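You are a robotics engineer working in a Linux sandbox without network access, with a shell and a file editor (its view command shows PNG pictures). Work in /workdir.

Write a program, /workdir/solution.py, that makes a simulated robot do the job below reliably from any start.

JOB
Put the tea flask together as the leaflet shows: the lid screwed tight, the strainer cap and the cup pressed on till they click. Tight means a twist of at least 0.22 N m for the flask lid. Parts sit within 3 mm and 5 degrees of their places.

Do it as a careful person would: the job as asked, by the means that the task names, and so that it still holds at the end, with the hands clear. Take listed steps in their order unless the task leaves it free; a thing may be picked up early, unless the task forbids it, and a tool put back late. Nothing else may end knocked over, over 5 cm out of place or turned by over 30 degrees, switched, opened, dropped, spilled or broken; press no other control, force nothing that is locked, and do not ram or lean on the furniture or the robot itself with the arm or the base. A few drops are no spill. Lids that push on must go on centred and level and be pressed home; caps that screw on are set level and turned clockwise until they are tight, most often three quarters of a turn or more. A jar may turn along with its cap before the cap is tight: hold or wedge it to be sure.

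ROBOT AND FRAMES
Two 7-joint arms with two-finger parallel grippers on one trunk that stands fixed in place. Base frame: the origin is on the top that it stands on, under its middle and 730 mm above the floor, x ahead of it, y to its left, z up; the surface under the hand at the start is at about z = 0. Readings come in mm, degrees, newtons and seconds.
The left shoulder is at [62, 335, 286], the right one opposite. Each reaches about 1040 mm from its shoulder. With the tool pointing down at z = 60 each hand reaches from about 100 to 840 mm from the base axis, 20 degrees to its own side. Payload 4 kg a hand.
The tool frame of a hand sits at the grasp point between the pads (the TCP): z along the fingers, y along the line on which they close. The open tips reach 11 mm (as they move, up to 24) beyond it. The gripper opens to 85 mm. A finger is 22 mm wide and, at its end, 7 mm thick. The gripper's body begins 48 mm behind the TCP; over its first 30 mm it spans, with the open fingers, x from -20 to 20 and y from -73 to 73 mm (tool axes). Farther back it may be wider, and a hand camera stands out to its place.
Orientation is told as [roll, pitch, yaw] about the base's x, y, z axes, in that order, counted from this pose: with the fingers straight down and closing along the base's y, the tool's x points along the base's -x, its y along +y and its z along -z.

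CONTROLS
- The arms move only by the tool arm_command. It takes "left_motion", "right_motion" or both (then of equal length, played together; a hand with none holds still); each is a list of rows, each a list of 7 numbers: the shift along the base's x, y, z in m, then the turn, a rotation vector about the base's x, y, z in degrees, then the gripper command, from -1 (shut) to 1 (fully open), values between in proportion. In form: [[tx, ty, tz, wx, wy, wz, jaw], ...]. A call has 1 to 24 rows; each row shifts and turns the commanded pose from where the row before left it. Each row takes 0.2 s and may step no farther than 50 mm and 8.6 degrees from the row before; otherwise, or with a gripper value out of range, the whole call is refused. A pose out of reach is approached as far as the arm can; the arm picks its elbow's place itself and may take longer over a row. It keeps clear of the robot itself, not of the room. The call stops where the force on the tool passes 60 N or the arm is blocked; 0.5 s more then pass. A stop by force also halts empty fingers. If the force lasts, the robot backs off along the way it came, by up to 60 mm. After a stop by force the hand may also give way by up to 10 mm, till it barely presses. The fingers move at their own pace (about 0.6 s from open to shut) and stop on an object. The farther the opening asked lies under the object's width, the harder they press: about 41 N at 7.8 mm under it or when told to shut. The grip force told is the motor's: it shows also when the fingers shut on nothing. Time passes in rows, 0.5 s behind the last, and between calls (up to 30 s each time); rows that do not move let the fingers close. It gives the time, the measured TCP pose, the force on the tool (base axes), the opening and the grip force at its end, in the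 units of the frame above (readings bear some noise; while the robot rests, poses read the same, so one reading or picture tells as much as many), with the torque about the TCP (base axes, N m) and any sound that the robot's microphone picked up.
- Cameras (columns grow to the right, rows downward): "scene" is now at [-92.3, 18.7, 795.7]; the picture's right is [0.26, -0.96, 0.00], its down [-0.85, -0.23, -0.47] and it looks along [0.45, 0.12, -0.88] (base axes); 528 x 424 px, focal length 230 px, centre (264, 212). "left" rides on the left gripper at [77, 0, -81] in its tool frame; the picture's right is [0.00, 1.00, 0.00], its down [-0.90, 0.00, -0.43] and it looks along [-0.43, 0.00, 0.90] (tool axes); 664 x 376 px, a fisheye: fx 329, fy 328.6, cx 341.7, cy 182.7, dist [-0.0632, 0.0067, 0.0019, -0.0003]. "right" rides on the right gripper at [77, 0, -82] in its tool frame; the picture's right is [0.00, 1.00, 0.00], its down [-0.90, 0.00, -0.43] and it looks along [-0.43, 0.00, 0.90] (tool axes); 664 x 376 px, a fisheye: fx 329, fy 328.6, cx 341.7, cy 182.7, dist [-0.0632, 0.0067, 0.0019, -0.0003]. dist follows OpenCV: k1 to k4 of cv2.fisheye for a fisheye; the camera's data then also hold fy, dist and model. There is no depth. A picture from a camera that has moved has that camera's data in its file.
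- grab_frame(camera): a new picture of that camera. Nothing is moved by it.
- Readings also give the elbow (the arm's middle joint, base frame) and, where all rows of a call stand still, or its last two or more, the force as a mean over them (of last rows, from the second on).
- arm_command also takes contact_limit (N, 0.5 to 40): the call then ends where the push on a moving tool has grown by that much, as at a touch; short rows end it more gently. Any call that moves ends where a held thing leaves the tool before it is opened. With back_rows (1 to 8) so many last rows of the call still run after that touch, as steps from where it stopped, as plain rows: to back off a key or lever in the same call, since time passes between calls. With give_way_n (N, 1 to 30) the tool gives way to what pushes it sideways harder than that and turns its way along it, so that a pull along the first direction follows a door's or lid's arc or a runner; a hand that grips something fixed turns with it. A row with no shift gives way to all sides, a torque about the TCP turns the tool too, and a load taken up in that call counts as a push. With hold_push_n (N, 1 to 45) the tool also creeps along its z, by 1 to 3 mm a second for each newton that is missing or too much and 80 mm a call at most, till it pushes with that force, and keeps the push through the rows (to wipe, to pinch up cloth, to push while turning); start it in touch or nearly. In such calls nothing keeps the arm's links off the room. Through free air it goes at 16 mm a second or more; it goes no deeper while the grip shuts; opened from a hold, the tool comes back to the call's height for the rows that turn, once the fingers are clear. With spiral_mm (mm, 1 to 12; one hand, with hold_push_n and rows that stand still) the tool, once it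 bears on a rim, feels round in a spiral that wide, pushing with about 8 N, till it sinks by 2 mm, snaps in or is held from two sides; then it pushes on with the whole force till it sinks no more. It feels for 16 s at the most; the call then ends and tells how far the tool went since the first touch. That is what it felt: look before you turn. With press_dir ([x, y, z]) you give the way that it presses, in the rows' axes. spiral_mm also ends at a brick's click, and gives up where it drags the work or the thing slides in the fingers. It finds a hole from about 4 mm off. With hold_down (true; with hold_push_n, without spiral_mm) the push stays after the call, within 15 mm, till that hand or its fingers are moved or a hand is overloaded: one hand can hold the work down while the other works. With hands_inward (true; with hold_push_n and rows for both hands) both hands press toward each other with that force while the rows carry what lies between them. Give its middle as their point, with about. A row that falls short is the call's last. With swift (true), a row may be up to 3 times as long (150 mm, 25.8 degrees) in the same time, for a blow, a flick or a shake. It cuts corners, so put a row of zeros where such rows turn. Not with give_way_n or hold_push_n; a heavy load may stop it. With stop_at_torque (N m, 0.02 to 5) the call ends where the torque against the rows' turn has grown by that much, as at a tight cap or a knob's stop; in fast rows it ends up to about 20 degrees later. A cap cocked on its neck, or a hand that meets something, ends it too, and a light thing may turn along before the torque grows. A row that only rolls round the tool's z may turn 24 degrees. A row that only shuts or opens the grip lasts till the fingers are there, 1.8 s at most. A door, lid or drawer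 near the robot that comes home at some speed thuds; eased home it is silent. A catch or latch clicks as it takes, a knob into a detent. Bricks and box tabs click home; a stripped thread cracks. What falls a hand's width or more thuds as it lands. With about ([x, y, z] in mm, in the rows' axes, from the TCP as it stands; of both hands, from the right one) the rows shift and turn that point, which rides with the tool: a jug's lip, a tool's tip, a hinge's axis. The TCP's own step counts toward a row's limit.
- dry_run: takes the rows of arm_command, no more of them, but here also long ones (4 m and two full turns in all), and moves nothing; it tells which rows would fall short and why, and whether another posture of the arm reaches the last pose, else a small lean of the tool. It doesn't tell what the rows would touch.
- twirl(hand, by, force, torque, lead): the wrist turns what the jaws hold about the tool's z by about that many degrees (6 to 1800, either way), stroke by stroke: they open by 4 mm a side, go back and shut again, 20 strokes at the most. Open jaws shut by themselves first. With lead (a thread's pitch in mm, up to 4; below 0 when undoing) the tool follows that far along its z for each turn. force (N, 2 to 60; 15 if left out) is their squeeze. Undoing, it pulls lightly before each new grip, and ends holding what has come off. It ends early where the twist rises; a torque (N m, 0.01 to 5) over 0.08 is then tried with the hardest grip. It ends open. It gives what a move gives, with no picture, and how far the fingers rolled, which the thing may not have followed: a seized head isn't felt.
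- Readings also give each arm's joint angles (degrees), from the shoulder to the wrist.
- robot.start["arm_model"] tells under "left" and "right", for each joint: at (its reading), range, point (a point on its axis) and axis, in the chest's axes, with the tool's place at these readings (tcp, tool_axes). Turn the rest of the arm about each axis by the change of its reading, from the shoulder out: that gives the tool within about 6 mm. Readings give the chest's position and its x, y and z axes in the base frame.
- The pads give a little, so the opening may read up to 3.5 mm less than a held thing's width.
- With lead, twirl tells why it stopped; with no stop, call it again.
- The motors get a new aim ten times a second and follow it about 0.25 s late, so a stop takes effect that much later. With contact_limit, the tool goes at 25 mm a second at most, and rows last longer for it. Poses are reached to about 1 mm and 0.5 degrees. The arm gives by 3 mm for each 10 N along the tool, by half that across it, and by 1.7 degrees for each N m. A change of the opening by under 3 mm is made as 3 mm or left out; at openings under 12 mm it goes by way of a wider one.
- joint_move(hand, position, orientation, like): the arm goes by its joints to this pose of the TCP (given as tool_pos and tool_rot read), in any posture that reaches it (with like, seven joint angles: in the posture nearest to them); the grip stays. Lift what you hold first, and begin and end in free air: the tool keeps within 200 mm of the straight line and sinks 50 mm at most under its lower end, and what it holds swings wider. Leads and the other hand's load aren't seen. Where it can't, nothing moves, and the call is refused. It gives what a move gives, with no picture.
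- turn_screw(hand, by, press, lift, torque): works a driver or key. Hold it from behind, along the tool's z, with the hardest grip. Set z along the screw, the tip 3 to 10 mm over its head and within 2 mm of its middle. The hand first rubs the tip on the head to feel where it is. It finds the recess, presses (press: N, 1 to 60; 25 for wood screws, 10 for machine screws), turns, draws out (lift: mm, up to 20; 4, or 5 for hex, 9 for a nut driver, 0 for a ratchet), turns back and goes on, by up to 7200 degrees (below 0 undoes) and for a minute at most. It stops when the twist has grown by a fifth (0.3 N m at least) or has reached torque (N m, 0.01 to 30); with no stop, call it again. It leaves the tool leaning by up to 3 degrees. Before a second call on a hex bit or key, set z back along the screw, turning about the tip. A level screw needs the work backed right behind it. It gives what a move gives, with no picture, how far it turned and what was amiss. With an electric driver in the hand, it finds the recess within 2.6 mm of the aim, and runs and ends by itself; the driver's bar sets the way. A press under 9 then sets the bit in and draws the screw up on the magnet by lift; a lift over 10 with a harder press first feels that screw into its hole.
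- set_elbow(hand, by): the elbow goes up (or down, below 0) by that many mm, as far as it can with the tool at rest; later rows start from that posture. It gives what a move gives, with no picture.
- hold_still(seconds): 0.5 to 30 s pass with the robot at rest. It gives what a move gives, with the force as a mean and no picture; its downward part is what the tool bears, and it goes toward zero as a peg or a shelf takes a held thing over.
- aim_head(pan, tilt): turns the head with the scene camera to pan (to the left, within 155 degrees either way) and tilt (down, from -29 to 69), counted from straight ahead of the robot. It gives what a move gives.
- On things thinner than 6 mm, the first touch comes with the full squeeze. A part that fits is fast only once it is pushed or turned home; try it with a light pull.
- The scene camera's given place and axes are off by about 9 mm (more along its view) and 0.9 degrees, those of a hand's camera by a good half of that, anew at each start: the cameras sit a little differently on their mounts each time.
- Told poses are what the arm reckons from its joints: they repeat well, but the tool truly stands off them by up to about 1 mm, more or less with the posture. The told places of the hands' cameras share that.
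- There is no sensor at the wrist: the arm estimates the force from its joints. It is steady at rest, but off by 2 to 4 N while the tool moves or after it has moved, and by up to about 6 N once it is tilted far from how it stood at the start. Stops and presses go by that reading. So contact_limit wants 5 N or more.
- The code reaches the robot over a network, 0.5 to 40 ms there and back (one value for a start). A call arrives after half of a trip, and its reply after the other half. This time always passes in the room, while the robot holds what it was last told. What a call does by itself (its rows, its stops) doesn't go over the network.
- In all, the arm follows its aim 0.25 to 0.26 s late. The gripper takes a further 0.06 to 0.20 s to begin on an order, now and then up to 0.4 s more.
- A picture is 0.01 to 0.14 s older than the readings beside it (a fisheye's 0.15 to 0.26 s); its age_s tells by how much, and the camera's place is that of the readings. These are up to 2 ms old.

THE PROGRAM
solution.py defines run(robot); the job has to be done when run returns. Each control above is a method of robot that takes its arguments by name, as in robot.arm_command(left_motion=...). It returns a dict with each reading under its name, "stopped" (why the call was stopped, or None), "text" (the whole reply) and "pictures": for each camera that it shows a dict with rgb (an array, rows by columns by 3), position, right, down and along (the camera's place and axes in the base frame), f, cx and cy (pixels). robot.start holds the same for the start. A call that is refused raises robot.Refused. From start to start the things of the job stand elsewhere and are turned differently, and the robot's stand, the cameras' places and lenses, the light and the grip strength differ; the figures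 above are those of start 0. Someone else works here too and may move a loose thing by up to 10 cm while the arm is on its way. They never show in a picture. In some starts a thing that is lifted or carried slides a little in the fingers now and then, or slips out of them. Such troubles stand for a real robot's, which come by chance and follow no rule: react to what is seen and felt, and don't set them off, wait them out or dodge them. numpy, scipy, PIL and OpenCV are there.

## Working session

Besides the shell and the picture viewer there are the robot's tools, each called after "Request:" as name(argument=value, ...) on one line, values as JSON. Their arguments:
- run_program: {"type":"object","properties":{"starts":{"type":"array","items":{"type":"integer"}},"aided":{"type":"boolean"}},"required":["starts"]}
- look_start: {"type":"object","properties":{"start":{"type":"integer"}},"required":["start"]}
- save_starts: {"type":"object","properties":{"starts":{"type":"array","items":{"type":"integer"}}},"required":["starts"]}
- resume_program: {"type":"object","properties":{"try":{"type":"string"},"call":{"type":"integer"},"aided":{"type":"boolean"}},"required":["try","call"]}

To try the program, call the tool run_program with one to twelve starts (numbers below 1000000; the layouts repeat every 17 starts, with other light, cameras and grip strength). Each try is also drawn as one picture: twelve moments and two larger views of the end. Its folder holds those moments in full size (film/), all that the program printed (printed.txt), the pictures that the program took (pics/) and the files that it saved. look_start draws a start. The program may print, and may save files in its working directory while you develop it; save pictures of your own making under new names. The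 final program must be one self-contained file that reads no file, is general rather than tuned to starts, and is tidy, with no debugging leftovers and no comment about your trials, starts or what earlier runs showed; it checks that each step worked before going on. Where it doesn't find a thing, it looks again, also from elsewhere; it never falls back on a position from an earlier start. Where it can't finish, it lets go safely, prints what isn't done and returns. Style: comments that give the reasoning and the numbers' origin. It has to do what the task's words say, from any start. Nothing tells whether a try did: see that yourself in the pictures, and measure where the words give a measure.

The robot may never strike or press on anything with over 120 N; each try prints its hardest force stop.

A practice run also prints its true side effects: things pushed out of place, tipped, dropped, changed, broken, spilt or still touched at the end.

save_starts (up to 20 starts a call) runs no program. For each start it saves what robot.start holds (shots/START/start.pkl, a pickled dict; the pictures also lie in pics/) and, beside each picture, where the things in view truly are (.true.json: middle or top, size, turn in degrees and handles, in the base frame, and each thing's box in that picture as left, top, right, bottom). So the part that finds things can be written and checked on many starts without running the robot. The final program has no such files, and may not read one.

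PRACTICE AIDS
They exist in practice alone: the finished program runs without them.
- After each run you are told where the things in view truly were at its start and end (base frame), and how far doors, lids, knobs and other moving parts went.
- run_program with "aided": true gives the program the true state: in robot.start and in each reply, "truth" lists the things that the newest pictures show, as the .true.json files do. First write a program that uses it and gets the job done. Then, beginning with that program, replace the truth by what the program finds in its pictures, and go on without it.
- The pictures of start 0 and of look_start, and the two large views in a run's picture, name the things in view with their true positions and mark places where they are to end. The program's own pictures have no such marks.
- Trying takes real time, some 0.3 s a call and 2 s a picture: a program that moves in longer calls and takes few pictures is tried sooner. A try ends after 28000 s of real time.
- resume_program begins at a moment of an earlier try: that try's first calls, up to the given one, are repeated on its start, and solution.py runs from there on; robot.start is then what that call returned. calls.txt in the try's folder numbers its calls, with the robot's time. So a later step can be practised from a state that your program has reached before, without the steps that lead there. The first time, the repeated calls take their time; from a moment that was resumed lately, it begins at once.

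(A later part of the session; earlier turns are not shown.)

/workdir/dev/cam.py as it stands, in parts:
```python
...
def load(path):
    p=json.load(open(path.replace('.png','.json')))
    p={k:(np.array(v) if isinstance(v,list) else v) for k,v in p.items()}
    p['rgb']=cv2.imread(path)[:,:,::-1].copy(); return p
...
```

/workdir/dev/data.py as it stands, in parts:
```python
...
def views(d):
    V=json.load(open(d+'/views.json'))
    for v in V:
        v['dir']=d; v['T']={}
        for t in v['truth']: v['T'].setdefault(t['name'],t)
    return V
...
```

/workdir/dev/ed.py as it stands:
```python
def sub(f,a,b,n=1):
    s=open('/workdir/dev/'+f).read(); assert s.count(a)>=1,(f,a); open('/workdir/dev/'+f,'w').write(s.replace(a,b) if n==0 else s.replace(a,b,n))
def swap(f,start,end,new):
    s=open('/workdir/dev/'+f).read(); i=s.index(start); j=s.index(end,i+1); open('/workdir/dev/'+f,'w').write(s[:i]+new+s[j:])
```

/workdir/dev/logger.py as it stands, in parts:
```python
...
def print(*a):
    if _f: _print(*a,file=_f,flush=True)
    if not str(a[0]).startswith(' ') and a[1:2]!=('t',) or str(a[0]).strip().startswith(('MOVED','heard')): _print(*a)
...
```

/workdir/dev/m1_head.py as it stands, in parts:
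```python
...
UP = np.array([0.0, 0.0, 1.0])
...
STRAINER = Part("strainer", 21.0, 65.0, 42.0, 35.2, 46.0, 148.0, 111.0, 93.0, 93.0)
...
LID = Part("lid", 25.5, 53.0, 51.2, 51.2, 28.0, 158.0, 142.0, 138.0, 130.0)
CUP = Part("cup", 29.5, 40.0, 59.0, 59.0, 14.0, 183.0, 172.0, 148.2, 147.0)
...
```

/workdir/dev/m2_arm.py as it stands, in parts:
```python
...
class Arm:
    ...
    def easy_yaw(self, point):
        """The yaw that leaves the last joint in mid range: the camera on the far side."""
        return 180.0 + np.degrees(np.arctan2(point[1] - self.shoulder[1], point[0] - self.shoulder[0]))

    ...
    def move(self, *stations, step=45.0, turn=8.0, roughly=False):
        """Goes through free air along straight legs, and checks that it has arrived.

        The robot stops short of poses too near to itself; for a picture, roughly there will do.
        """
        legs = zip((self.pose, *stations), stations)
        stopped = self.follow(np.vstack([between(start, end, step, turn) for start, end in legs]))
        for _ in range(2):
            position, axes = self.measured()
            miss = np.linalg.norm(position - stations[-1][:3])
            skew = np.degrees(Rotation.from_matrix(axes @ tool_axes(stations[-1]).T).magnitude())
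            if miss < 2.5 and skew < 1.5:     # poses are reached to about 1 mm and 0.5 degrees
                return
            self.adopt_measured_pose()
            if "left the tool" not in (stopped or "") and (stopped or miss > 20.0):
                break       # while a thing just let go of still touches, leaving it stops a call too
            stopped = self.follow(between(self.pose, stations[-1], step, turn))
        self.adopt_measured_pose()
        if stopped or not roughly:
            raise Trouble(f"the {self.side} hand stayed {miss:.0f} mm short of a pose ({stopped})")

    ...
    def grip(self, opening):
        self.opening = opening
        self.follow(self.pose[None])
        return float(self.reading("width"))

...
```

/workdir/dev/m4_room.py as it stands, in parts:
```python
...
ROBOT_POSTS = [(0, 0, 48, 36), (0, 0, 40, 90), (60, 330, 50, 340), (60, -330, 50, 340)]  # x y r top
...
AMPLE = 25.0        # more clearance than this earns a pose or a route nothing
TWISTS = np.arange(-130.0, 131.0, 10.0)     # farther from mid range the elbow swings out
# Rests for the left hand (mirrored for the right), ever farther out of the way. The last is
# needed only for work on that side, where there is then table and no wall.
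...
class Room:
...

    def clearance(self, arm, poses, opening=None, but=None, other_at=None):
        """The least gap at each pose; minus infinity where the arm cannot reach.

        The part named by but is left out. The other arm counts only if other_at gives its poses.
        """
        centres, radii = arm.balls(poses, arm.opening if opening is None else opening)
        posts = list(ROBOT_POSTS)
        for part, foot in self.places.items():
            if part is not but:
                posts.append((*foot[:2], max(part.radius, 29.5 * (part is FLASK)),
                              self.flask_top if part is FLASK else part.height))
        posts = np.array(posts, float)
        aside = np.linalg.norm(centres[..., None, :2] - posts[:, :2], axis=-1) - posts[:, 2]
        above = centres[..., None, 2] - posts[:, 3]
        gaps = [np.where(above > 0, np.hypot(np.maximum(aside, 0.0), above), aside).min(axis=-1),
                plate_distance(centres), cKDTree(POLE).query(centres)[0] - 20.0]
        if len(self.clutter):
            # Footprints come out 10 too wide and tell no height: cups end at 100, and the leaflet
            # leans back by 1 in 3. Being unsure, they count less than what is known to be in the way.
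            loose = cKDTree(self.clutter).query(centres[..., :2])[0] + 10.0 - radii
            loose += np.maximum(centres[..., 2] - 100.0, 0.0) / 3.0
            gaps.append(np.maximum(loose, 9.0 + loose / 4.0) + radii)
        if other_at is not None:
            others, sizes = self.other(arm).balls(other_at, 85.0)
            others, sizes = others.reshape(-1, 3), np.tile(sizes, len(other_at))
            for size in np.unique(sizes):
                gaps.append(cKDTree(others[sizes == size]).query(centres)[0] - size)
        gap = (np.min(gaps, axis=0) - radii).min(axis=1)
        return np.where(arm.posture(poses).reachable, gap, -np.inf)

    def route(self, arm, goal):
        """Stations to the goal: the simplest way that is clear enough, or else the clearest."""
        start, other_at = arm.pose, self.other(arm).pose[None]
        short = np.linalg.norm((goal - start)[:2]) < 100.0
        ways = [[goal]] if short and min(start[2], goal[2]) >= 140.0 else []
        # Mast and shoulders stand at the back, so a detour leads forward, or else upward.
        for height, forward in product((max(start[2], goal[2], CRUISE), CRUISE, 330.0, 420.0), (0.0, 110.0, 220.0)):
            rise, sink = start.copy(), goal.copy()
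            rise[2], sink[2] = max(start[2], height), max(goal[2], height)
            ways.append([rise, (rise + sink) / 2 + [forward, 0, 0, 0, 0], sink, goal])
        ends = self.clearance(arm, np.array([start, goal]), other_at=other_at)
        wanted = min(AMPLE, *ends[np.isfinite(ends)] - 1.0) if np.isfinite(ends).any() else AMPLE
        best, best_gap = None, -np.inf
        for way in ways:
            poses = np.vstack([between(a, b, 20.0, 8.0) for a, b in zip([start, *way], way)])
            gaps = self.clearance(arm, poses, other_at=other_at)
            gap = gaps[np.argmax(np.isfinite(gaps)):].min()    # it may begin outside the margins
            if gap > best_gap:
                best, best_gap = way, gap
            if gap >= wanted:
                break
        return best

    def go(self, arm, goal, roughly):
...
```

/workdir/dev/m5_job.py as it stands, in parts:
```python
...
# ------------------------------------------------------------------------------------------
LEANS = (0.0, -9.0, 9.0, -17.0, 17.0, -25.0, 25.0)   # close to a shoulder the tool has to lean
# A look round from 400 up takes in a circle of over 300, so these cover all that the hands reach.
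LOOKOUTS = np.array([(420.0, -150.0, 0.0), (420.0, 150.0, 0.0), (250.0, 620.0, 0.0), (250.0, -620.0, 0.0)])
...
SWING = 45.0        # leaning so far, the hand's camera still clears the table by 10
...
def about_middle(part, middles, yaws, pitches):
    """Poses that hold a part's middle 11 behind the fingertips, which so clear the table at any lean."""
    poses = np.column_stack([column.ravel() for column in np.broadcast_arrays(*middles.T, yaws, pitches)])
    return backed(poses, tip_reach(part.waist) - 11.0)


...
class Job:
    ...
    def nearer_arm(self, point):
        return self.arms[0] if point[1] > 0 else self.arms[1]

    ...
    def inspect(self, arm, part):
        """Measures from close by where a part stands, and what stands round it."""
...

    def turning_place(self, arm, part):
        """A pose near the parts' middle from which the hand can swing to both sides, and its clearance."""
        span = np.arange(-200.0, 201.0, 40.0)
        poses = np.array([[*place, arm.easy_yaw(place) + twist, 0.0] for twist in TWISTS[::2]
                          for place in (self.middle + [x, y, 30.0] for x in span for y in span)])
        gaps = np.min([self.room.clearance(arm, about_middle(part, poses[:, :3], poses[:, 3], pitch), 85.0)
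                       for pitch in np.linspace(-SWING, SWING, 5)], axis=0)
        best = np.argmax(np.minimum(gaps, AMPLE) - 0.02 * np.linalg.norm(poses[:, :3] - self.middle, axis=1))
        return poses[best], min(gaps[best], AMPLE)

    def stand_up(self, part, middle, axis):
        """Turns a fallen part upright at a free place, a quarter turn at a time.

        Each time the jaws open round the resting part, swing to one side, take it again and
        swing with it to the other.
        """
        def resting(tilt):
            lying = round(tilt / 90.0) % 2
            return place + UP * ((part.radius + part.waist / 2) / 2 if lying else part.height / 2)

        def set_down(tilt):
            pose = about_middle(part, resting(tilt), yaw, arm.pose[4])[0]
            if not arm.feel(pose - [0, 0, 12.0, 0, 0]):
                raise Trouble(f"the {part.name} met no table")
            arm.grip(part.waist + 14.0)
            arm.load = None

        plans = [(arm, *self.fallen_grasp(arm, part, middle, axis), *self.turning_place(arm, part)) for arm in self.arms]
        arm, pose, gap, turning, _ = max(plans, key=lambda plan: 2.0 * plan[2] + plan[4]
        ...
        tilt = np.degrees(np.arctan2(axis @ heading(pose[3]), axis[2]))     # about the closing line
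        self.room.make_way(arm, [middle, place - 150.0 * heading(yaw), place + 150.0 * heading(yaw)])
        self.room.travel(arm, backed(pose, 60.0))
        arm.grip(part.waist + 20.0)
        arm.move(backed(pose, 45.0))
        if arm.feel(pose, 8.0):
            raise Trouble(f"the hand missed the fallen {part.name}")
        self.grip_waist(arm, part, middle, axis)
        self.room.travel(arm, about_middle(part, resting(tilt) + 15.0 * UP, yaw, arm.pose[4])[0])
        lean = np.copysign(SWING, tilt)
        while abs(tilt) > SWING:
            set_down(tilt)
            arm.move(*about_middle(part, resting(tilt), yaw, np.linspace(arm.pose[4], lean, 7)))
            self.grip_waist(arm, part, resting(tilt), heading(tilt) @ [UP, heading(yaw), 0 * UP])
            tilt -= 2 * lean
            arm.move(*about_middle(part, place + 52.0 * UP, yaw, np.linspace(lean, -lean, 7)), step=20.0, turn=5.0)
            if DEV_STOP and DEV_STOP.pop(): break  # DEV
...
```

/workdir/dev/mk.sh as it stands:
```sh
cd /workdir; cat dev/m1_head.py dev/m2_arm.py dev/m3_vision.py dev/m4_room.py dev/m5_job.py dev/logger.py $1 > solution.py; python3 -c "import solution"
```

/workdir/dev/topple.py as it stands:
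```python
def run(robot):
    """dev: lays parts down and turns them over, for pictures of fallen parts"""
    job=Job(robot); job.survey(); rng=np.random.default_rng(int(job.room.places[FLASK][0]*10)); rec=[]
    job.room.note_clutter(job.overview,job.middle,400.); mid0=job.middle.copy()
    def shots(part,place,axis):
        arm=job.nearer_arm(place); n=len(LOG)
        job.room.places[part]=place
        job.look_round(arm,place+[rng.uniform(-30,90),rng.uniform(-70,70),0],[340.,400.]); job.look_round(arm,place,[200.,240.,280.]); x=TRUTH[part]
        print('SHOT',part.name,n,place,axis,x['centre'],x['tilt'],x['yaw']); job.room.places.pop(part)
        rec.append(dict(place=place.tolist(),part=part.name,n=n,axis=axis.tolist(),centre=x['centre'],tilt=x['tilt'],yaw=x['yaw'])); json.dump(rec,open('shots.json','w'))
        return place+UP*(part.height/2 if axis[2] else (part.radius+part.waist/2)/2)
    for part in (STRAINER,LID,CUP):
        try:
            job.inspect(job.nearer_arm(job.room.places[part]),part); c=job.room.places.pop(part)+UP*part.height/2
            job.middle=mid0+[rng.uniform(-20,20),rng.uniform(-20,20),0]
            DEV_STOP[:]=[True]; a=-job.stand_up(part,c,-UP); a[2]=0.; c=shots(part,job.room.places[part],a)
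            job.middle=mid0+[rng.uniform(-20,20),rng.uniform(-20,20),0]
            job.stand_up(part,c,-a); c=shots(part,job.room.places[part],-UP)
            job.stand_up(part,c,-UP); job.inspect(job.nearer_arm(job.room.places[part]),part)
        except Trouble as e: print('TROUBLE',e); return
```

```bash
cd /workdir; for s in 37 13 9 5; do echo == $s; grep -v "find" runs/030_start$s/log.txt | sed 's/array//g; s/np.float64//g' | cut -c1-330; done
```

```text
== 37
  unroll right [113.2 -14.4 104.5  96.7  14.3  79.9 169.3]
  unrolled [ -0.8   5.6   3.   83.4   0.   91.1 110.2]
  stand up [('left', ([278.5, -98.2,  43.7,  37.4, -17. ]), (17.874001610844246), ([254.3, -59.3,  30. ,  46.5,   0. ]), (11.58036872605878)), ('right', ([279.7, -93. ,  43.7, 296.6, -17. ]), 18.0, ([ 574.3, -179.3,   30. ,  146.3,    0. ]), (16.532547026980517))] right
    MOVED strainer [281.0, -97.0, 33.0] -> [576.0, -180.0, 20.0] tilt 86 t 131.0 ['look_round']
SHOT strainer 14 [ 574.3 -179.3    0. ] [ 0.8 -0.6  0. ] [576.0, -180.0, 20.0] 86 40.0
  stand up [('left', ([ 572.8, -178.3,   30.9,  146.3,    9. ]), 18.0, ([244.6, -43.5,  30. ,  26.3,   0. ]), (19.20825215874784)), ('right', ([ 574.3, -179.3,   31.1,  146.3,    0. ]), 18.0, ([ 564.6, -163.5,   30. ,   88.3,    0. ]), (12.77414168074321))] left
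    STOP arm_command stopped in row 17 (right hand): the arm was blocked (hand on the other arm); the commanded pose is now the mea 148.6 ['stand_up']
TROUBLE the left hand stayed 9 mm short of a pose (stopped in row 17 (right hand): the arm was blocked (hand on the other arm); the commanded pose is now the measured one)
== 13
  stand up [('left', ([191.6, 212.3,  43.7, 138.2, -17. ]), 18.0, ([323.4, -40.8,  30. , 255.4,   0. ]), (10.577163682061112)), ('right', ([189.1, 214.6,  44.3, 256.7,   0. ]), 18.0, ([323.4,  39.2,  30. , 104.5,   0. ]), (21.713421226674654))] right
    MOVED strainer [189.0, 215.0, 33.0] -> [323.0, 37.0, 20.0] tilt 86 t 134.1 ['look_round']
SHOT strainer 14 [323.4  39.2   0. ] [ 0.3 -1.   0. ] [323.0, 37.0, 20.0] 86 147.0
  stand up [('left', ([323.4,  39.2,  31.1, 104.5,   0. ]), 18.0, ([312.4,  -7.9,  30. , 256.8,   0. ]), (9.035956243894944)), ('right', ([323.4,  39.2,  31.1, 284.5,   0. ]), 18.0, ([312.4,  72.1,  30. , 307.9,   0. ]), (15.698839281123075))] right
SHOT strainer 20 [312.4  72.1   0. ] [-0. -0. -1.] [323.0, 37.0, 20.0] 86 147.0
  stand up [('left', ([312.4,  72.1,  44.3, 134.4,   0. ]), 18.0, ([312.4,  -7.9,  30. , 256.8,   0. ]), (9.035956243894944)), ('right', ([312.4,  72.1,  44.3, 237.9,   0. ]), 18.0, ([312.4,  72.1,  30. , 307.9,   0. ]), (15.698839281123075))] right
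    MOVED strainer [323.0, 37.0, 20.0] -> [312.0, 70.0, 33.0] tilt 0 t 317.1 ['look_round', 'inspect']
  stand up [('left', ([292.9, 214.9,  36. , 143.7,   0. ]), 18.0, ([357.5, -24.2,  30. , 200. ,   0. ]), (5.560432363436007)), ('right', ([292.9, 214.9,  36. , 246.9,   0. ]), 18.0, ([197.5, 215.8,  30. , 365.9,   0. ]), (10.483163798958856))] right
    MOVED lid [293.0, 215.0, 27.0] -> [197.0, 216.0, 26.0] tilt 90 t 400.0 ['look_round']
SHOT lid 32 [197.5 215.8   0. ] [-1.  -0.1  0. ] [197.0, 216.0, 26.0] 90 96.0
  stand up [('left', ([200.3, 216.1,  34.6, 185.9, -17. ]), 18.0, ([323.3,  81.7,  30. , 246.7,   0. ]), (6.237250318532027)), ('right', ([197.5, 215.8,  35.1, 185.9,   0. ]), 18.0, ([203.3, 121.7,  30. , 182.4,   0. ]), (9.371256039889047))] right
    MOVED lid [197.0, 216.0, 26.0] -> [199.0, 122.0, 31.0] tilt 166 t 479.6 ['look_round']
SHOT lid 38 [203.3 121.7   0. ] [-0. -0. -1.] [199.0, 122.0, 31.0] 166 149.0
  stand up [('left', ([203.3, 121.7,  36. , 154.5,   0. ]), (15.82189820403682), ([323.3,  81.7,  30. , 246.7,   0. ]), (6.237250318532027)), ('right', ([203.3, 121.7,  36. , 202.4,   0. ]), (14.978318965487183), ([203.3, 121.7,  30. , 182.4,   0. ]), (9.371256039889047))] left
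    STOP arm_command stopped in row 5 (left hand): the force on the tool passed its limit at 69 N (the readings are from after the  525.4 ['stand_up']
TROUBLE the left hand stayed 36 mm short of a pose (stopped in row 5 (left hand): the force on the tool passed its limit at 69 N (the readings are from after the stop); the commanded pose is now the measured one)
== 9
  stand up [('left', ([133.4, 660.5,  44.3, 257.5,   0. ]), 18.0, ([203.1, 751.2,  30. , 381.2,   0. ]), 25.0), ('right', ([133.4, 660.5,  44.3, 135.8,   0. ]), (-inf), ([ 43.1, 431.2,  30. , 141.3,   0. ]), (-inf))] left
TROUBLE the hand missed the fallen strainer
== 5
  stand up [('left', ([389.9,  41.9,  44.3, 138.9,   0. ]), 18.0, ([ 289.7, -188.5,   30. ,    3.9,    0. ]), (17.934995708049875)), ('right', ([389.9,  41.9,  44.3, 228.4,   0. ]), 18.0, ([449.7, -28.5,  30. , 147.7,   0. ]), (11.220503672840863))] left
    MOVED strainer [390.0, 42.0, 33.0] -> [285.0, -192.0, 19.0] tilt 87 t 135.9 ['look_round']
SHOT strainer 14 [ 289.7 -188.5    0. ] [-1.  -0.1  0. ] [285.0, -192.0, 19.0] 87 101.0
  stand up [('left', ([ 289.7, -188.5,   31.1,  183.9,    0. ]), (8.40542424403635), ([ 361.3, -188. ,   30. ,   50.2,    0. ]), (18.22622032137727)), ('right', ([ 289.7, -188.5,   31.1,  183.9,    0. ]), (8.40542424403635), ([441.3,  12. ,  30. , 151.9,   0. ]), (11.220503672840863))] left
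TROUBLE the left hand stayed 3 mm short of a pose (None)
```

View /workdir/runs/030_start37/film.png

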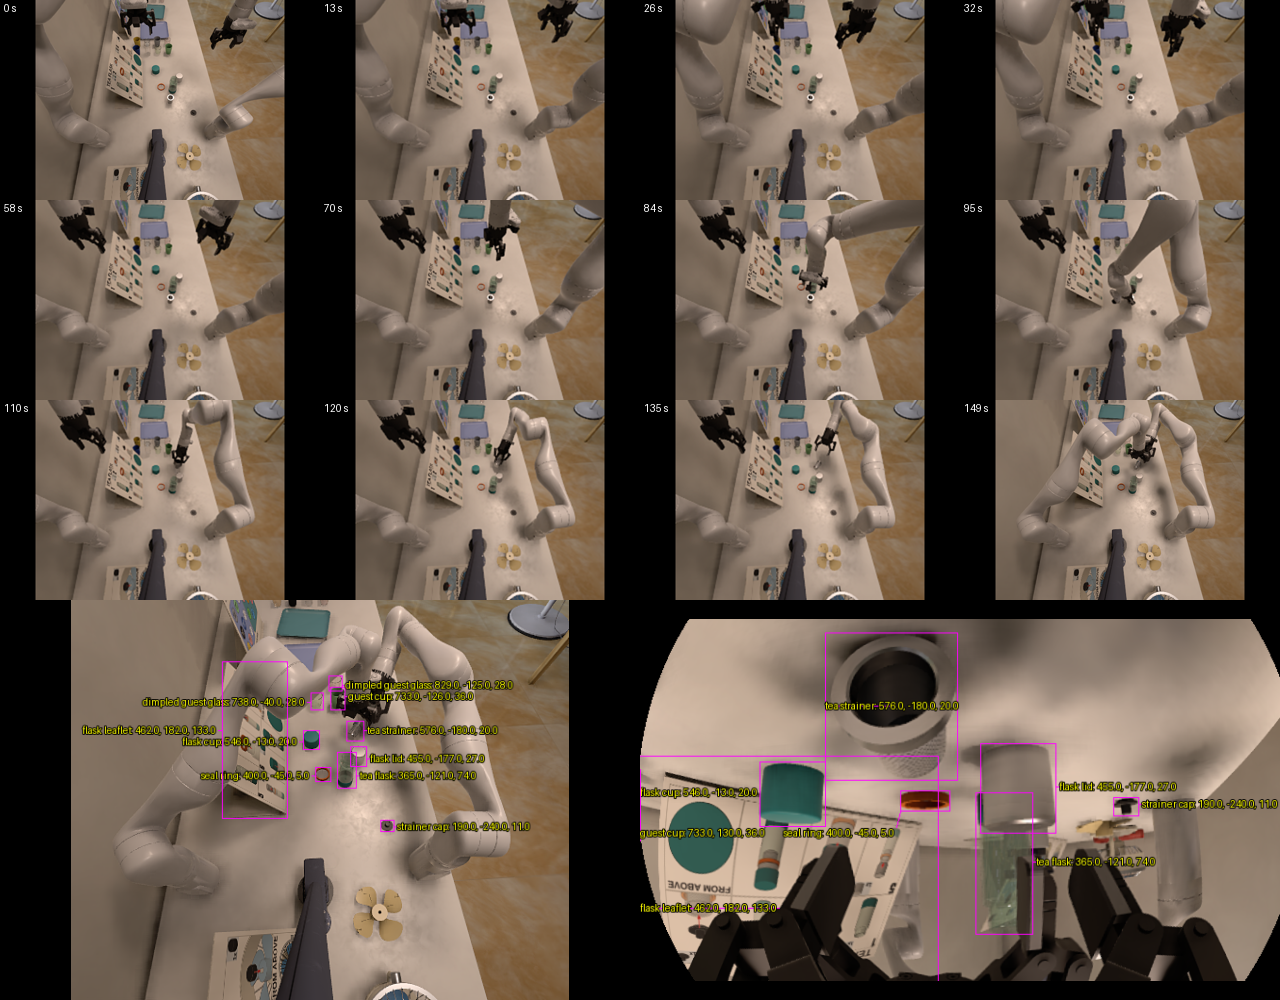

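```bash
cd /workdir; python3 - <<'E'
import json
L=json.load(open('runs/030_start37/views.json'))
for v in L[12:]: print(v['n'],round(v['clock']),[round(x) for x in v['pose']],[round(x) for x in v['q']])
E
tail -32 runs/030_start37/calls.txt | tr '\n' ';'; ls runs/030_start37/pics | tail -3
```

```text
12 79 [281, -97, 200, 227, 0] [36, 10, -13, 118, 3, 52, -3]
13 84 [281, -97, 200, 337, 0] [24, 11, -26, 117, 6, 53, 104]
14 131 [607, -203, 96, 146, -44] [-3, 82, -32, 16, 2, 118, -45]
15 133 [605, -204, 116, 147, -44] [-4, 80, -32, 18, 1, 118, -46]
16 135 [602, -203, 127, 148, -44] [-4, 78, -32, 19, 1, 118, -46]
17 137 [602, -203, 136, 147, -44] [-4, 77, -32, 21, 1, 117, -46]
18 139 [600, -203, 146, 147, -44] [-4, 76, -32, 21, 0, 118, -46]
19 141 [598, -202, 146, 150, -42] [-4, 75, -32, 22, 2, 118, -45]
52 104.1 s arm_command;53 107.2 s arm_command;54 110.3 s arm_command;55 111.4 s arm_command;56 114.7 s arm_command;57 115.8 s arm_command;58 120.1 s arm_command;59 125.0 s arm_command;60 125.9 s arm_command;61 128.1 s arm_command;62 129.2 s arm_command;63 130.0 s arm_command;64 131.0 s hold_still;65 131.0 s grab_frame;66 131.7 s arm_command;67 132.8 s hold_still;68 132.8 s grab_frame;69 133.5 s arm_command;70 134.2 s arm_command;71 135.2 s hold_still;72 135.2 s grab_frame;73 136.0 s arm_command;74 137.0 s hold_still;75 137.0 s grab_frame;76 137.8 s arm_command;77 138.8 s hold_still;78 138.8 s grab_frame;79 139.7 s arm_command;80 140.7 s hold_still;81 140.7 s grab_frame;82 144.0 s arm_command;83 148.6 s arm_command;096_right.png
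099_right.json
099_right.png
```

```bash
cd /workdir/dev; python3 - <<'E'
from ed import *
sub('m2_arm.py','''        if stopped or not roughly:
''','''        if stopped or not roughly or miss > 80.0:
''')
sub('m4_room.py','''            rise[2], sink[2] = max(start[2], height), max(goal[2], height)
''','''            rise[2], sink[2] = max(start[2], height), max(goal[2], height)
            rise[4] = np.clip(rise[4], LEANS[-2], LEANS[-1])     # leaning more, the wrist cannot rise far
''')
sub('m4_room.py','''        return best
''','''        return best if best_gap > min(wanted, 0.0) - 10.0 else None
''')
sub('m4_room.py','"""Stations to the goal: the simplest way that is clear enough, or else the clearest."""','"""Stations to the goal: the simplest way that is clear enough, else the clearest, or None."""')
sub('m5_job.py','''LEANS = (0.0, -9.0, 9.0, -17.0, 17.0, -25.0, 25.0)   # close to a shoulder the tool has to lean
''','')
sub('m4_room.py','''# Rests for''','''LEANS = (0.0, -9.0, 9.0, -17.0, 17.0, -25.0, 25.0)   # close to a shoulder the tool has to lean
# Rests for''')
sub('m4_room.py','''    def clearance(self''','''    def bare(self, places):
        """How far the table is bare round each of these places."""
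        things = [post[:3] for post in ROBOT_POSTS] + [(*cell, 0.0) for cell in self.clutter]
        things = np.array(things + [(*foot[:2], part.radius) for part, foot in self.places.items()])
        return (np.linalg.norm(places[:, None, :2] - things[:, :2], axis=-1) - things[:, 2]).min(axis=1)

    def clearance(self''')
swap('m5_job.py','    def turning_place','    def stand_up','''    def turning_place(self, arm, part):
        """A pose near the parts' middle from which the hand can swing to both sides, and its clearance."""
        span = np.arange(-250.0, 251.0, 25.0)
        places = np.array([self.middle + [x, y, 25.0] for x in span for y in span])
        room = self.room.bare(places)
        poses = np.array([[*place, arm.easy_yaw(place) + twist, 0.0] for twist in TWISTS[::2]
                          for place in places[room >= min(55.0, room.max())]])
        gaps = np.min([self.room.clearance(arm, about_middle(part, poses[:, :3], poses[:, 3], pitch), part.waist + 14.0)
                       for pitch in np.linspace(-SWING, SWING, 5)], axis=0)
        best = np.argmax(np.minimum(gaps, AMPLE) - 0.02 * np.linalg.norm(poses[:, :3] - self.middle, axis=1))
        return poses[best], min(gaps[best], AMPLE)

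''')
sub('m5_job.py','resting(tilt) + 15.0 * UP, yaw, arm.pose[4])[0])','resting(tilt) + 50.0 * UP, yaw, arm.pose[4])[0])')
sub('m5_job.py','''            arm.grip(part.waist + 14.0)
            arm.load = None
''','''            arm.grip(part.waist + 14.0)
            arm.load = None
            arm.move(*about_middle(part, resting(tilt), yaw, np.linspace(arm.pose[4], swing_to, 7)))
''')
sub('m5_job.py','def set_down(tilt):','def set_down(tilt, swing_to):')
sub('m5_job.py','''            set_down(tilt)
            arm.move(*about_middle(part, resting(tilt), yaw, np.linspace(arm.pose[4], lean, 7)))
''','''            set_down(tilt, lean)
''')
sub('m5_job.py','''        set_down(tilt)
''','''        set_down(tilt, 0.0)
''')
sub('topple.py','job.middle,400.)','job.middle,450.)')
sub('topple.py',"except Trouble as e: print('TROUBLE',e); return","""job.inspect(job.nearer_arm(job.room.places[part]),part)
        except Trouble as e: print('TROUBLE',e); return""".replace("job.inspect","    job.inspect",1).replace("    job.inspect(job.nearer_arm(job.room.places[part]),part)\n        ",""))
sub('topple.py',"for part in (STRAINER,LID,CUP):","for part in np.array([STRAINER,LID,CUP,None],object)[:3][rng.permutation(3)]:")
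E
sh mk.sh dev/topple.py
```

```text
(no output)
```

Request:
run_program(starts=[37,13,10,5])

```text
start 37: the program crashed; ended at 159 s after 82 calls; force stops 0; side effects: none; picture: runs/031_start37/film.png
truly, at the start (base frame, mm): tea flask middle [365.0, -121.0, 74.0], turned 173.0 degrees; seal ring middle [400.0, -45.0, 5.0], turned -170.0 degrees; tea strainer middle [281.0, -97.0, 33.0], turned 129.0 degrees; strainer cap middle [190.0, -240.0, 11.0], turned -68.0 degrees; flask lid middle [455.0, -177.0, 27.0], turned 154.0 degrees; flask cup middle [546.0, -13.0, 20.0], turned -14.0 degrees; flask leaflet middle [462.0, 182.0, 133.0], turned 0.0 degrees; tall guest glass middle [733.0, 42.0, 50.0], turned -171.0 degrees
truly, at the end (base frame, mm): tea flask middle [365.0, -121.0, 74.0], turned 173.0 degrees; seal ring middle [400.0, -45.0, 5.0], turned -170.0 degrees; tea strainer middle [281.0, -97.0, 33.0], turned 129.0 degrees; strainer cap middle [190.0, -240.0, 11.0], turned -68.0 degrees; flask lid middle [455.0, -177.0, 27.0], turned 154.0 degrees; flask cup middle [553.0, -91.0, 29.0], turned -134.0 degrees; guest cup middle [733.0, -126.0, 36.0], turned -159.0 degrees; dimpled guest glass middle [738.0, -40.0, 28.0], turned 127.0 degrees; tall guest glass middle [733.0, 42.0, 50.0], turned -171.0 degrees; flask leaflet middle [462.0, 182.0, 133.0], turned 0.0 degrees; guest cup middle [825.0, -39.0, 36.0], turned 40.0 degrees; dimpled guest glass middle [829.0, -125.0, 28.0], turned -171.0 degrees; guest cup middle [733.0, 130.0, 36.0], turned 4.0 degrees; dimpled guest glass middle [830.0, 45.0, 28.0], turned 140.0 degrees; guest cup middle [829.0, 128.0, 36.0], turned 141.0 degrees
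Traceback (most recent call last):
  File "solution.py", line 1430, in run
    DEV_STOP[:]=[True]; a=-job.stand_up(part,c,-UP); a[2]=0.; c=shots(part,job.room.places[part],a)
                                                                ~~~~~^^^^^^^^^^^^^^^^^^^^^^^^^^^^^^
  File "solution.py", line 1422, in shots
    job.look_round(arm,place+[rng.uniform(-30,90),rng.uniform(-70,70),0],[340.,400.]); job.look_round(arm,place,[200.,240.,280.]); x=TRUTH[part]
                                                                                                                                     ~~~~~^^^^^^
KeyError: Part(name='cup', radius=29.5, height=40.0, width=59.0, waist=59.0, tips=14.0, entry=183.0, on=172.0, seat=148.2, home=147.0)

start 13: the program crashed; ended at 164 s after 86 calls; force stops 0; side effects: none; picture: runs/031_start13/film.png
truly, at the start (base frame, mm): tea flask middle [198.0, 6.0, 74.0], turned -10.0 degrees; seal ring middle [248.0, 122.0, 5.0], turned -59.0 degrees; tea strainer middle [189.0, 215.0, 33.0], turned -104.0 degrees; strainer cap middle [218.0, 305.0, 11.0], turned 129.0 degrees; flask lid middle [293.0, 215.0, 27.0], turned -79.0 degrees; flask cup middle [87.0, 143.0, 20.0], turned 61.0 degrees; flask leaflet middle [492.0, 216.0, 133.0], turned -74.0 degrees; tall guest glass middle [342.0, -233.0, 50.0], turned 99.0 degrees; guest cup middle [430.0, -233.0, 36.0], turned -86.0 degrees; ventilator leaflet middle [429.0, 800.0, 133.0], turned -90.0 degrees; cracked propeller middle [130.0, 565.0, 16.0], turned -70.0 degrees; dimpled guest glass middle [260.0, -238.0, 28.0], turned 37.0 degrees; guest cup middle [174.0, -233.0, 36.0], turned 111.0 degrees; wire guard middle [130.0, 800.0, 145.0], turned -90.0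 degrees; thumb nut middle [130.0, 800.0, 131.0], turned -90.0 degrees; guest cup middle [428.0, -330.0, 36.0], turned 51.0 degrees
truly, at the end (base frame, mm): tea flask middle [198.0, 6.0, 74.0], turned -10.0 degrees; seal ring middle [248.0, 122.0, 5.0], turned -59.0 degrees; tea strainer middle [189.0, 215.0, 33.0], turned -104.0 degrees; strainer cap middle [218.0, 305.0, 11.0], turned 129.0 degrees; flask lid middle [293.0, 215.0, 27.0], turned -79.0 degrees; flask cup middle [319.0, 61.0, 29.0], turned -144.0 degrees; flask leaflet middle [492.0, 216.0, 133.0], turned -74.0 degrees; tall guest glass middle [342.0, -233.0, 50.0], turned 99.0 degrees; dimpled guest glass middle [260.0, -238.0, 28.0], turned 37.0 degrees; guest cup middle [430.0, -233.0, 36.0], turned -86.0 degrees; guest cup middle [174.0, -233.0, 36.0], turned 111.0 degrees; guest cup middle [261.0, -325.0, 36.0], turned -50.0 degrees; dimpled guest glass middle [345.0, -330.0, 28.0], turned 50.0 degrees; guest cup middle [428.0, -330.0, 36.0], turned 51.0 degrees; dimpled guest glass middle [175.0, -329.0, 28.0], turned 99.0 degrees
Traceback (most recent call last):
  File "solution.py", line 1430, in run
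    DEV_STOP[:]=[True]; a=-job.stand_up(part,c,-UP); a[2]=0.; c=shots(part,job.room.places[part],a)
                                                                ~~~~~^^^^^^^^^^^^^^^^^^^^^^^^^^^^^^
  File "solution.py", line 1422, in shots
    job.look_round(arm,place+[rng.uniform(-30,90),rng.uniform(-70,70),0],[340.,400.]); job.look_round(arm,place,[200.,240.,280.]); x=TRUTH[part]
                                                                                                                                     ~~~~~^^^^^^
KeyError: Part(name='cup', radius=29.5, height=40.0, width=59.0, waist=59.0, tips=14.0, entry=183.0, on=172.0, seat=148.2, home=147.0)

start 10: the program crashed; ended at 139 s after 78 calls; force stops 0; side effects: none; picture: runs/031_start10/film.png
truly, at the start (base frame, mm): tea flask middle [273.0, 377.0, 74.0], turned 9.0 degrees; seal ring middle [193.0, 596.0, 5.0], turned 143.0 degrees; tea strainer middle [227.0, 457.0, 33.0], turned 103.0 degrees; strainer cap middle [188.0, 774.0, 11.0], turned -45.0 degrees; flask lid middle [203.0, 695.0, 27.0], turned 16.0 degrees; flask cup middle [128.0, 495.0, 20.0], turned -166.0 degrees; guest cup middle [428.0, 70.0, 36.0], turned 51.0 degrees; guest set leaflet middle [557.0, -235.0, 160.0], turned -90.0 degrees; dimpled guest glass middle [345.0, 70.0, 28.0], turned 50.0 degrees; guest cup middle [430.0, 167.0, 36.0], turned -86.0 degrees; tall guest glass middle [343.0, 167.0, 50.0], turned 99.0 degrees; guest cup middle [261.0, 75.0, 36.0], turned -50.0 degrees; small tray middle [280.0, -115.0, 9.0], turned -90.0 degrees; dimpled guest glass middle [260.0, 162.0, 28.0], turned 37.0 degrees
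truly, at the end (base frame, mm): tea flask middle [273.0, 377.0, 74.0], turned 9.0 degrees; seal ring middle [193.0, 596.0, 5.0], turned 143.0 degrees; tea strainer middle [284.0, 784.0, 20.0], turned -162.0 degrees; strainer cap middle [188.0, 774.0, 11.0], turned -45.0 degrees; flask lid middle [203.0, 695.0, 27.0], turned 16.0 degrees; flask cup middle [128.0, 495.0, 20.0], turned -166.0 degrees; cracked propeller middle [130.0, 965.0, 16.0], turned -70.0 degrees; flask leaflet middle [502.0, 580.0, 133.0], turned -96.0 degrees; guest set leaflet middle [557.0, -235.0, 160.0], turned -90.0 degrees; guest cup middle [428.0, 70.0, 36.0], turned 51.0 degrees; dimpled guest glass middle [345.0, 70.0, 28.0], turned 50.0 degrees; guest cup middle [430.0, 167.0, 36.0], turned -86.0 degrees; guest cup middle [261.0, 75.0, 36.0], turned -50.0 degrees; tall guest glass middle [343.0, 167.0, 50.0], turned 99.0 degrees; small tray middle [280.0, -115.0, 9.0], turned -90.0 degrees; wire guard middle [130.0, 1200.0, 145.0], turned -90.0 degrees
Traceback (most recent call last):
  File "solution.py", line 1430, in run
    DEV_STOP[:]=[True]; a=-job.stand_up(part,c,-UP); a[2]=0.; c=shots(part,job.room.places[part],a)
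                                                                ~~~~~^^^^^^^^^^^^^^^^^^^^^^^^^^^^^^
  File "solution.py", line 1422, in shots
    job.look_round(arm,place+[rng.uniform(-30,90),rng.uniform(-70,70),0],[340.,400.]); job.look_round(arm,place,[200.,240.,280.]); x=TRUTH[part]
                                                                                                                                     ~~~~~^^^^^^
KeyError: Part(name='strainer', radius=21.0, height=65.0, width=42.0, waist=35.2, tips=46.0, entry=148.0, on=111.0, seat=93.0, home=93.0)

start 5: the program crashed; ended at 160 s after 84 calls; force stops 0; side effects: none; picture: runs/031_start5/film.png
truly, at the start (base frame, mm): tea flask middle [306.0, -59.0, 74.0], turned -139.0 degrees; seal ring middle [245.0, -158.0, 5.0], turned -135.0 degrees; tea strainer middle [390.0, 42.0, 33.0], turned -63.0 degrees; strainer cap middle [372.0, -162.0, 11.0], turned -115.0 degrees; flask lid middle [496.0, -46.0, 27.0], turned 65.0 degrees; flask cup middle [567.0, -193.0, 20.0], turned 114.0 degrees; flask leaflet middle [456.0, 218.0, 133.0], turned -2.0 degrees; guest cup middle [733.0, -126.0, 36.0], turned -159.0 degrees
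truly, at the end (base frame, mm): tea flask middle [306.0, -59.0, 74.0], turned -139.0 degrees; seal ring middle [245.0, -158.0, 5.0], turned -135.0 degrees; tea strainer middle [390.0, 42.0, 33.0], turned -63.0 degrees; strainer cap middle [372.0, -162.0, 11.0], turned -115.0 degrees; flask lid middle [459.0, -116.0, 25.0], turned -28.0 degrees; flask cup middle [567.0, -193.0, 20.0], turned 114.0 degrees; guest cup middle [733.0, -126.0, 36.0], turned -159.0 degrees; dimpled guest glass middle [738.0, -40.0, 28.0], turned 127.0 degrees; flask leaflet middle [456.0, 218.0, 133.0], turned -2.0 degrees; tall guest glass middle [733.0, 42.0, 50.0], turned -171.0 degrees; guest cup middle [733.0, 130.0, 36.0], turned 4.0 degrees; guest cup middle [825.0, -39.0, 36.0], turned 40.0 degrees; dimpled guest glass middle [829.0, -125.0, 28.0], turned -171.0 degrees; dimpled guest glass middle [830.0, 45.0, 28.0], turned 140.0 degrees
Traceback (most recent call last):
  File "solution.py", line 1430, in run
    DEV_STOP[:]=[True]; a=-job.stand_up(part,c,-UP); a[2]=0.; c=shots(part,job.room.places[part],a)
                                                                ~~~~~^^^^^^^^^^^^^^^^^^^^^^^^^^^^^^
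  File "solution.py", line 1422, in shots
    job.look_round(arm,place+[rng.uniform(-30,90),rng.uniform(-70,70),0],[340.,400.]); job.look_round(arm,place,[200.,240.,280.]); x=TRUTH[part]
                                                                                                                                     ~~~~~^^^^^^
KeyError: Part(name='lid', radius=25.5, height=53.0, width=51.2, waist=51.2, tips=28.0, entry=158.0, on=142.0, seat=138.0, home=130.0)
```

Request:
run_program(starts=[37,13,10,5], aided=true)

```text
start 37: the program ran to its end; ended at 253 s after 127 calls; force stops 0; side effects: none; picture: runs/032_start37/film.png
truly, at the start (base frame, mm): tea flask middle [365.0, -121.0, 74.0], turned 173.0 degrees; seal ring middle [400.0, -45.0, 5.0], turned -170.0 degrees; tea strainer middle [281.0, -97.0, 33.0], turned 129.0 degrees; strainer cap middle [190.0, -240.0, 11.0], turned -68.0 degrees; flask lid middle [455.0, -177.0, 27.0], turned 154.0 degrees; flask cup middle [546.0, -13.0, 20.0], turned -14.0 degrees; flask leaflet middle [462.0, 182.0, 133.0], turned 0.0 degrees; tall guest glass middle [733.0, 42.0, 50.0], turned -171.0 degrees
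truly, at the end (base frame, mm): tea flask middle [365.0, -121.0, 74.0], turned 173.0 degrees; seal ring middle [400.0, -45.0, 5.0], turned -170.0 degrees; tea strainer middle [281.0, -97.0, 33.0], turned 129.0 degrees; strainer cap middle [190.0, -240.0, 11.0], turned -68.0 degrees; flask lid middle [455.0, -177.0, 27.0], turned 154.0 degrees; flask cup middle [530.0, -166.0, 20.0], turned -170.0 degrees; guest cup middle [733.0, -126.0, 36.0], turned -159.0 degrees; dimpled guest glass middle [738.0, -40.0, 28.0], turned 127.0 degrees; dimpled guest glass middle [829.0, -125.0, 28.0], turned -171.0 degrees; tall guest glass middle [733.0, 42.0, 50.0], turned -171.0 degrees; guest cup middle [825.0, -39.0, 36.0], turned 40.0 degrees; dimpled guest glass middle [830.0, 45.0, 28.0], turned 140.0 degrees; guest cup middle [733.0, 130.0, 36.0], turned 4.0 degrees; flask leaflet middle [462.0, 182.0, 133.0], turned 0.0 degrees; guest cup middle [829.0, 128.0, 36.0], turned 141.0 degrees; small tray middle [1015.0, -20.0, 9.0], turned 0.0 degrees
    MOVED cup [546.0, -13.0, 20.0] -> [571.0, -129.0, 29.0] tilt 90 t 144.4 ['look_round']
SHOT cup 14 [ 566.7 -127.7    0. ] [ 0.4 -0.9  0. ] [571.0, -129.0, 29.0] 90 -158.0
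    MOVED cup [571.0, -129.0, 29.0] -> [597.0, -154.0, 20.0] tilt 180 t 215.5 ['look_round']
SHOT cup 20 [ 595.4 -153.8    0. ] [-0. -0. -1.] [597.0, -154.0, 20.0] 180 -172.0
TROUBLE the hand missed the fallen cup

start 13: the program ran to its end; ended at 389 s after 183 calls; force stops 0; side effects: none; picture: runs/032_start13/film.png
truly, at the start (base frame, mm): tea flask middle [198.0, 6.0, 74.0], turned -10.0 degrees; seal ring middle [248.0, 122.0, 5.0], turned -59.0 degrees; tea strainer middle [189.0, 215.0, 33.0], turned -104.0 degrees; strainer cap middle [218.0, 305.0, 11.0], turned 129.0 degrees; flask lid middle [293.0, 215.0, 27.0], turned -79.0 degrees; flask cup middle [87.0, 143.0, 20.0], turned 61.0 degrees; flask leaflet middle [492.0, 216.0, 133.0], turned -74.0 degrees; tall guest glass middle [342.0, -233.0, 50.0], turned 99.0 degrees; guest cup middle [430.0, -233.0, 36.0], turned -86.0 degrees; ventilator leaflet middle [429.0, 800.0, 133.0], turned -90.0 degrees; cracked propeller middle [130.0, 565.0, 16.0], turned -70.0 degrees; dimpled guest glass middle [260.0, -238.0, 28.0], turned 37.0 degrees; guest cup middle [174.0, -233.0, 36.0], turned 111.0 degrees; wire guard middle [130.0, 800.0, 145.0], turned -90.0 degrees; thumb nut middle [130.0, 800.0, 131.0], turned -90.0 degrees; guest cup middle [428.0, -330.0, 36.0], turned 51.0 degrees
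truly, at the end (base frame, mm): tea flask middle [198.0, 6.0, 74.0], turned -10.0 degrees; seal ring middle [248.0, 122.0, 5.0], turned -59.0 degrees; tea strainer middle [315.0, 42.0, 33.0], turned 70.0 degrees; strainer cap middle [218.0, 305.0, 11.0], turned 129.0 degrees; flask lid middle [343.0, 172.0, 27.0], turned -78.0 degrees; flask cup middle [87.0, 143.0, 20.0], turned 61.0 degrees; flask leaflet middle [492.0, 216.0, 133.0], turned -74.0 degrees; tall guest glass middle [342.0, -233.0, 50.0], turned 99.0 degrees; cracked propeller middle [130.0, 565.0, 16.0], turned -70.0 degrees; guest cup middle [430.0, -233.0, 36.0], turned -86.0 degrees; guest cup middle [261.0, -325.0, 36.0], turned -50.0 degrees; dimpled guest glass middle [260.0, -238.0, 28.0], turned 37.0 degrees; dimpled guest glass middle [345.0, -330.0, 28.0], turned 50.0 degrees; guest cup middle [428.0, -330.0, 36.0], turned 51.0 degrees; guest cup middle [174.0, -233.0, 36.0], turned 111.0 degrees; dimpled guest glass middle [175.0, -329.0, 28.0], turned 99.0 degrees
    MOVED strainer [189.0, 215.0, 33.0] -> [324.0, 40.0, 20.0] tilt 86 t 142.0 ['look_round']
SHOT strainer 14 [328.4  42.    0. ] [ 0.6 -0.8  0. ] [324.0, 40.0, 20.0] 86 -162.0
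SHOT strainer 20 [316.5  41.4   0. ] [-0. -0. -1.] [324.0, 40.0, 20.0] 86 -162.0
    MOVED strainer [324.0, 40.0, 20.0] -> [315.0, 42.0, 33.0] tilt 0 t 344.5 ['look_round', 'inspect']
TROUBLE the hand missed the fallen lid

start 10: the program ran to its end; ended at 122 s after 62 calls; force stops 0; side effects: none; picture: runs/032_start10/film.png
truly, at the start (base frame, mm): tea flask middle [273.0, 377.0, 74.0], turned 9.0 degrees; seal ring middle [193.0, 596.0, 5.0], turned 143.0 degrees; tea strainer middle [227.0, 457.0, 33.0], turned 103.0 degrees; strainer cap middle [188.0, 774.0, 11.0], turned -45.0 degrees; flask lid middle [203.0, 695.0, 27.0], turned 16.0 degrees; flask cup middle [128.0, 495.0, 20.0], turned -166.0 degrees; guest cup middle [428.0, 70.0, 36.0], turned 51.0 degrees; guest set leaflet middle [557.0, -235.0, 160.0], turned -90.0 degrees; dimpled guest glass middle [345.0, 70.0, 28.0], turned 50.0 degrees; guest cup middle [430.0, 167.0, 36.0], turned -86.0 degrees; tall guest glass middle [343.0, 167.0, 50.0], turned 99.0 degrees; guest cup middle [261.0, 75.0, 36.0], turned -50.0 degrees; small tray middle [280.0, -115.0, 9.0], turned -90.0 degrees; dimpled guest glass middle [260.0, 162.0, 28.0], turned 37.0 degrees
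truly, at the end (base frame, mm): tea flask middle [273.0, 377.0, 74.0], turned 9.0 degrees; seal ring middle [193.0, 596.0, 5.0], turned 143.0 degrees; tea strainer middle [227.0, 457.0, 33.0], turned 103.0 degrees; strainer cap middle [188.0, 774.0, 11.0], turned -45.0 degrees; flask lid middle [203.0, 695.0, 27.0], turned 16.0 degrees; flask cup middle [296.0, 817.0, 29.0], turned 104.0 degrees; guest set leaflet middle [557.0, -235.0, 160.0], turned -90.0 degrees; guest cup middle [428.0, 70.0, 36.0], turned 51.0 degrees; dimpled guest glass middle [345.0, 70.0, 28.0], turned 50.0 degrees; flask leaflet middle [502.0, 580.0, 133.0], turned -96.0 degrees; guest cup middle [430.0, 167.0, 36.0], turned -86.0 degrees; guest cup middle [261.0, 75.0, 36.0], turned -50.0 degrees; tall guest glass middle [343.0, 167.0, 50.0], turned 99.0 degrees; cracked propeller middle [130.0, 965.0, 16.0], turned -70.0 degrees; ventilator leaflet middle [429.0, 1200.0, 133.0], turned -90.0 degrees; small tray middle [280.0, -115.0, 9.0], turned -90.0 degrees
    MOVED cup [128.0, 495.0, 20.0] -> [296.0, 817.0, 29.0] tilt 90 t 121.8 ['look_round']
TROUBLE the left hand has no way to [352. 864. 339.]

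start 5: the program ran to its end; ended at 689 s after 328 calls; force stops 0; side effects: none; picture: runs/032_start5/film.png
truly, at the start (base frame, mm): tea flask middle [306.0, -59.0, 74.0], turned -139.0 degrees; seal ring middle [245.0, -158.0, 5.0], turned -135.0 degrees; tea strainer middle [390.0, 42.0, 33.0], turned -63.0 degrees; strainer cap middle [372.0, -162.0, 11.0], turned -115.0 degrees; flask lid middle [496.0, -46.0, 27.0], turned 65.0 degrees; flask cup middle [567.0, -193.0, 20.0], turned 114.0 degrees; flask leaflet middle [456.0, 218.0, 133.0], turned -2.0 degrees; guest cup middle [733.0, -126.0, 36.0], turned -159.0 degrees
truly, at the end (base frame, mm): tea flask middle [306.0, -59.0, 74.0], turned -139.0 degrees; seal ring middle [245.0, -158.0, 5.0], turned -135.0 degrees; tea strainer middle [458.0, 9.0, 20.0], turned -100.0 degrees; strainer cap middle [372.0, -162.0, 11.0], turned -115.0 degrees; flask lid middle [448.0, -93.0, 27.0], turned 52.0 degrees; flask cup middle [548.0, -175.0, 20.0], turned 115.0 degrees; flask leaflet middle [456.0, 218.0, 133.0], turned -2.0 degrees
    MOVED cup [567.0, -193.0, 20.0] -> [497.0, -187.0, 29.0] tilt 90 t 128.8 ['look_round']
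SHOT cup 14 [ 496.4 -187.7    0. ] [ 0.6 -0.8  0. ] [497.0, -187.0, 29.0] 90 39.0
    MOVED cup [497.0, -187.0, 29.0] -> [548.0, -175.0, 20.0] tilt 180 t 201.7 ['look_round']
SHOT cup 20 [ 547.7 -174.9    0. ] [-0. -0. -1.] [548.0, -175.0, 20.0] 180 48.0
    MOVED lid [496.0, -46.0, 27.0] -> [450.0, -89.0, 26.0] tilt 90 t 378.5 ['look_round']
SHOT lid 32 [450.1 -92.1   0. ] [0.7 0.7 0. ] [450.0, -89.0, 26.0] 90 133.0
SHOT lid 38 [446.7 -93.4   0. ] [-0. -0. -1.] [447.0, -94.0, 27.0] 180 123.0
    MOVED strainer [390.0, 42.0, 33.0] -> [458.0, 9.0, 20.0] tilt 86 t 661.8 ['look_round']
SHOT strainer 50 [457.3  11.5   0. ] [ 1.  -0.2  0. ] [458.0, 9.0, 20.0] 86 -100.0
TROUBLE the left hand stayed 80 mm short of a pose (stopped in row 15 (left hand): the arm was blocked (upper arm on something outside); the commanded pose is now the measured one)
```

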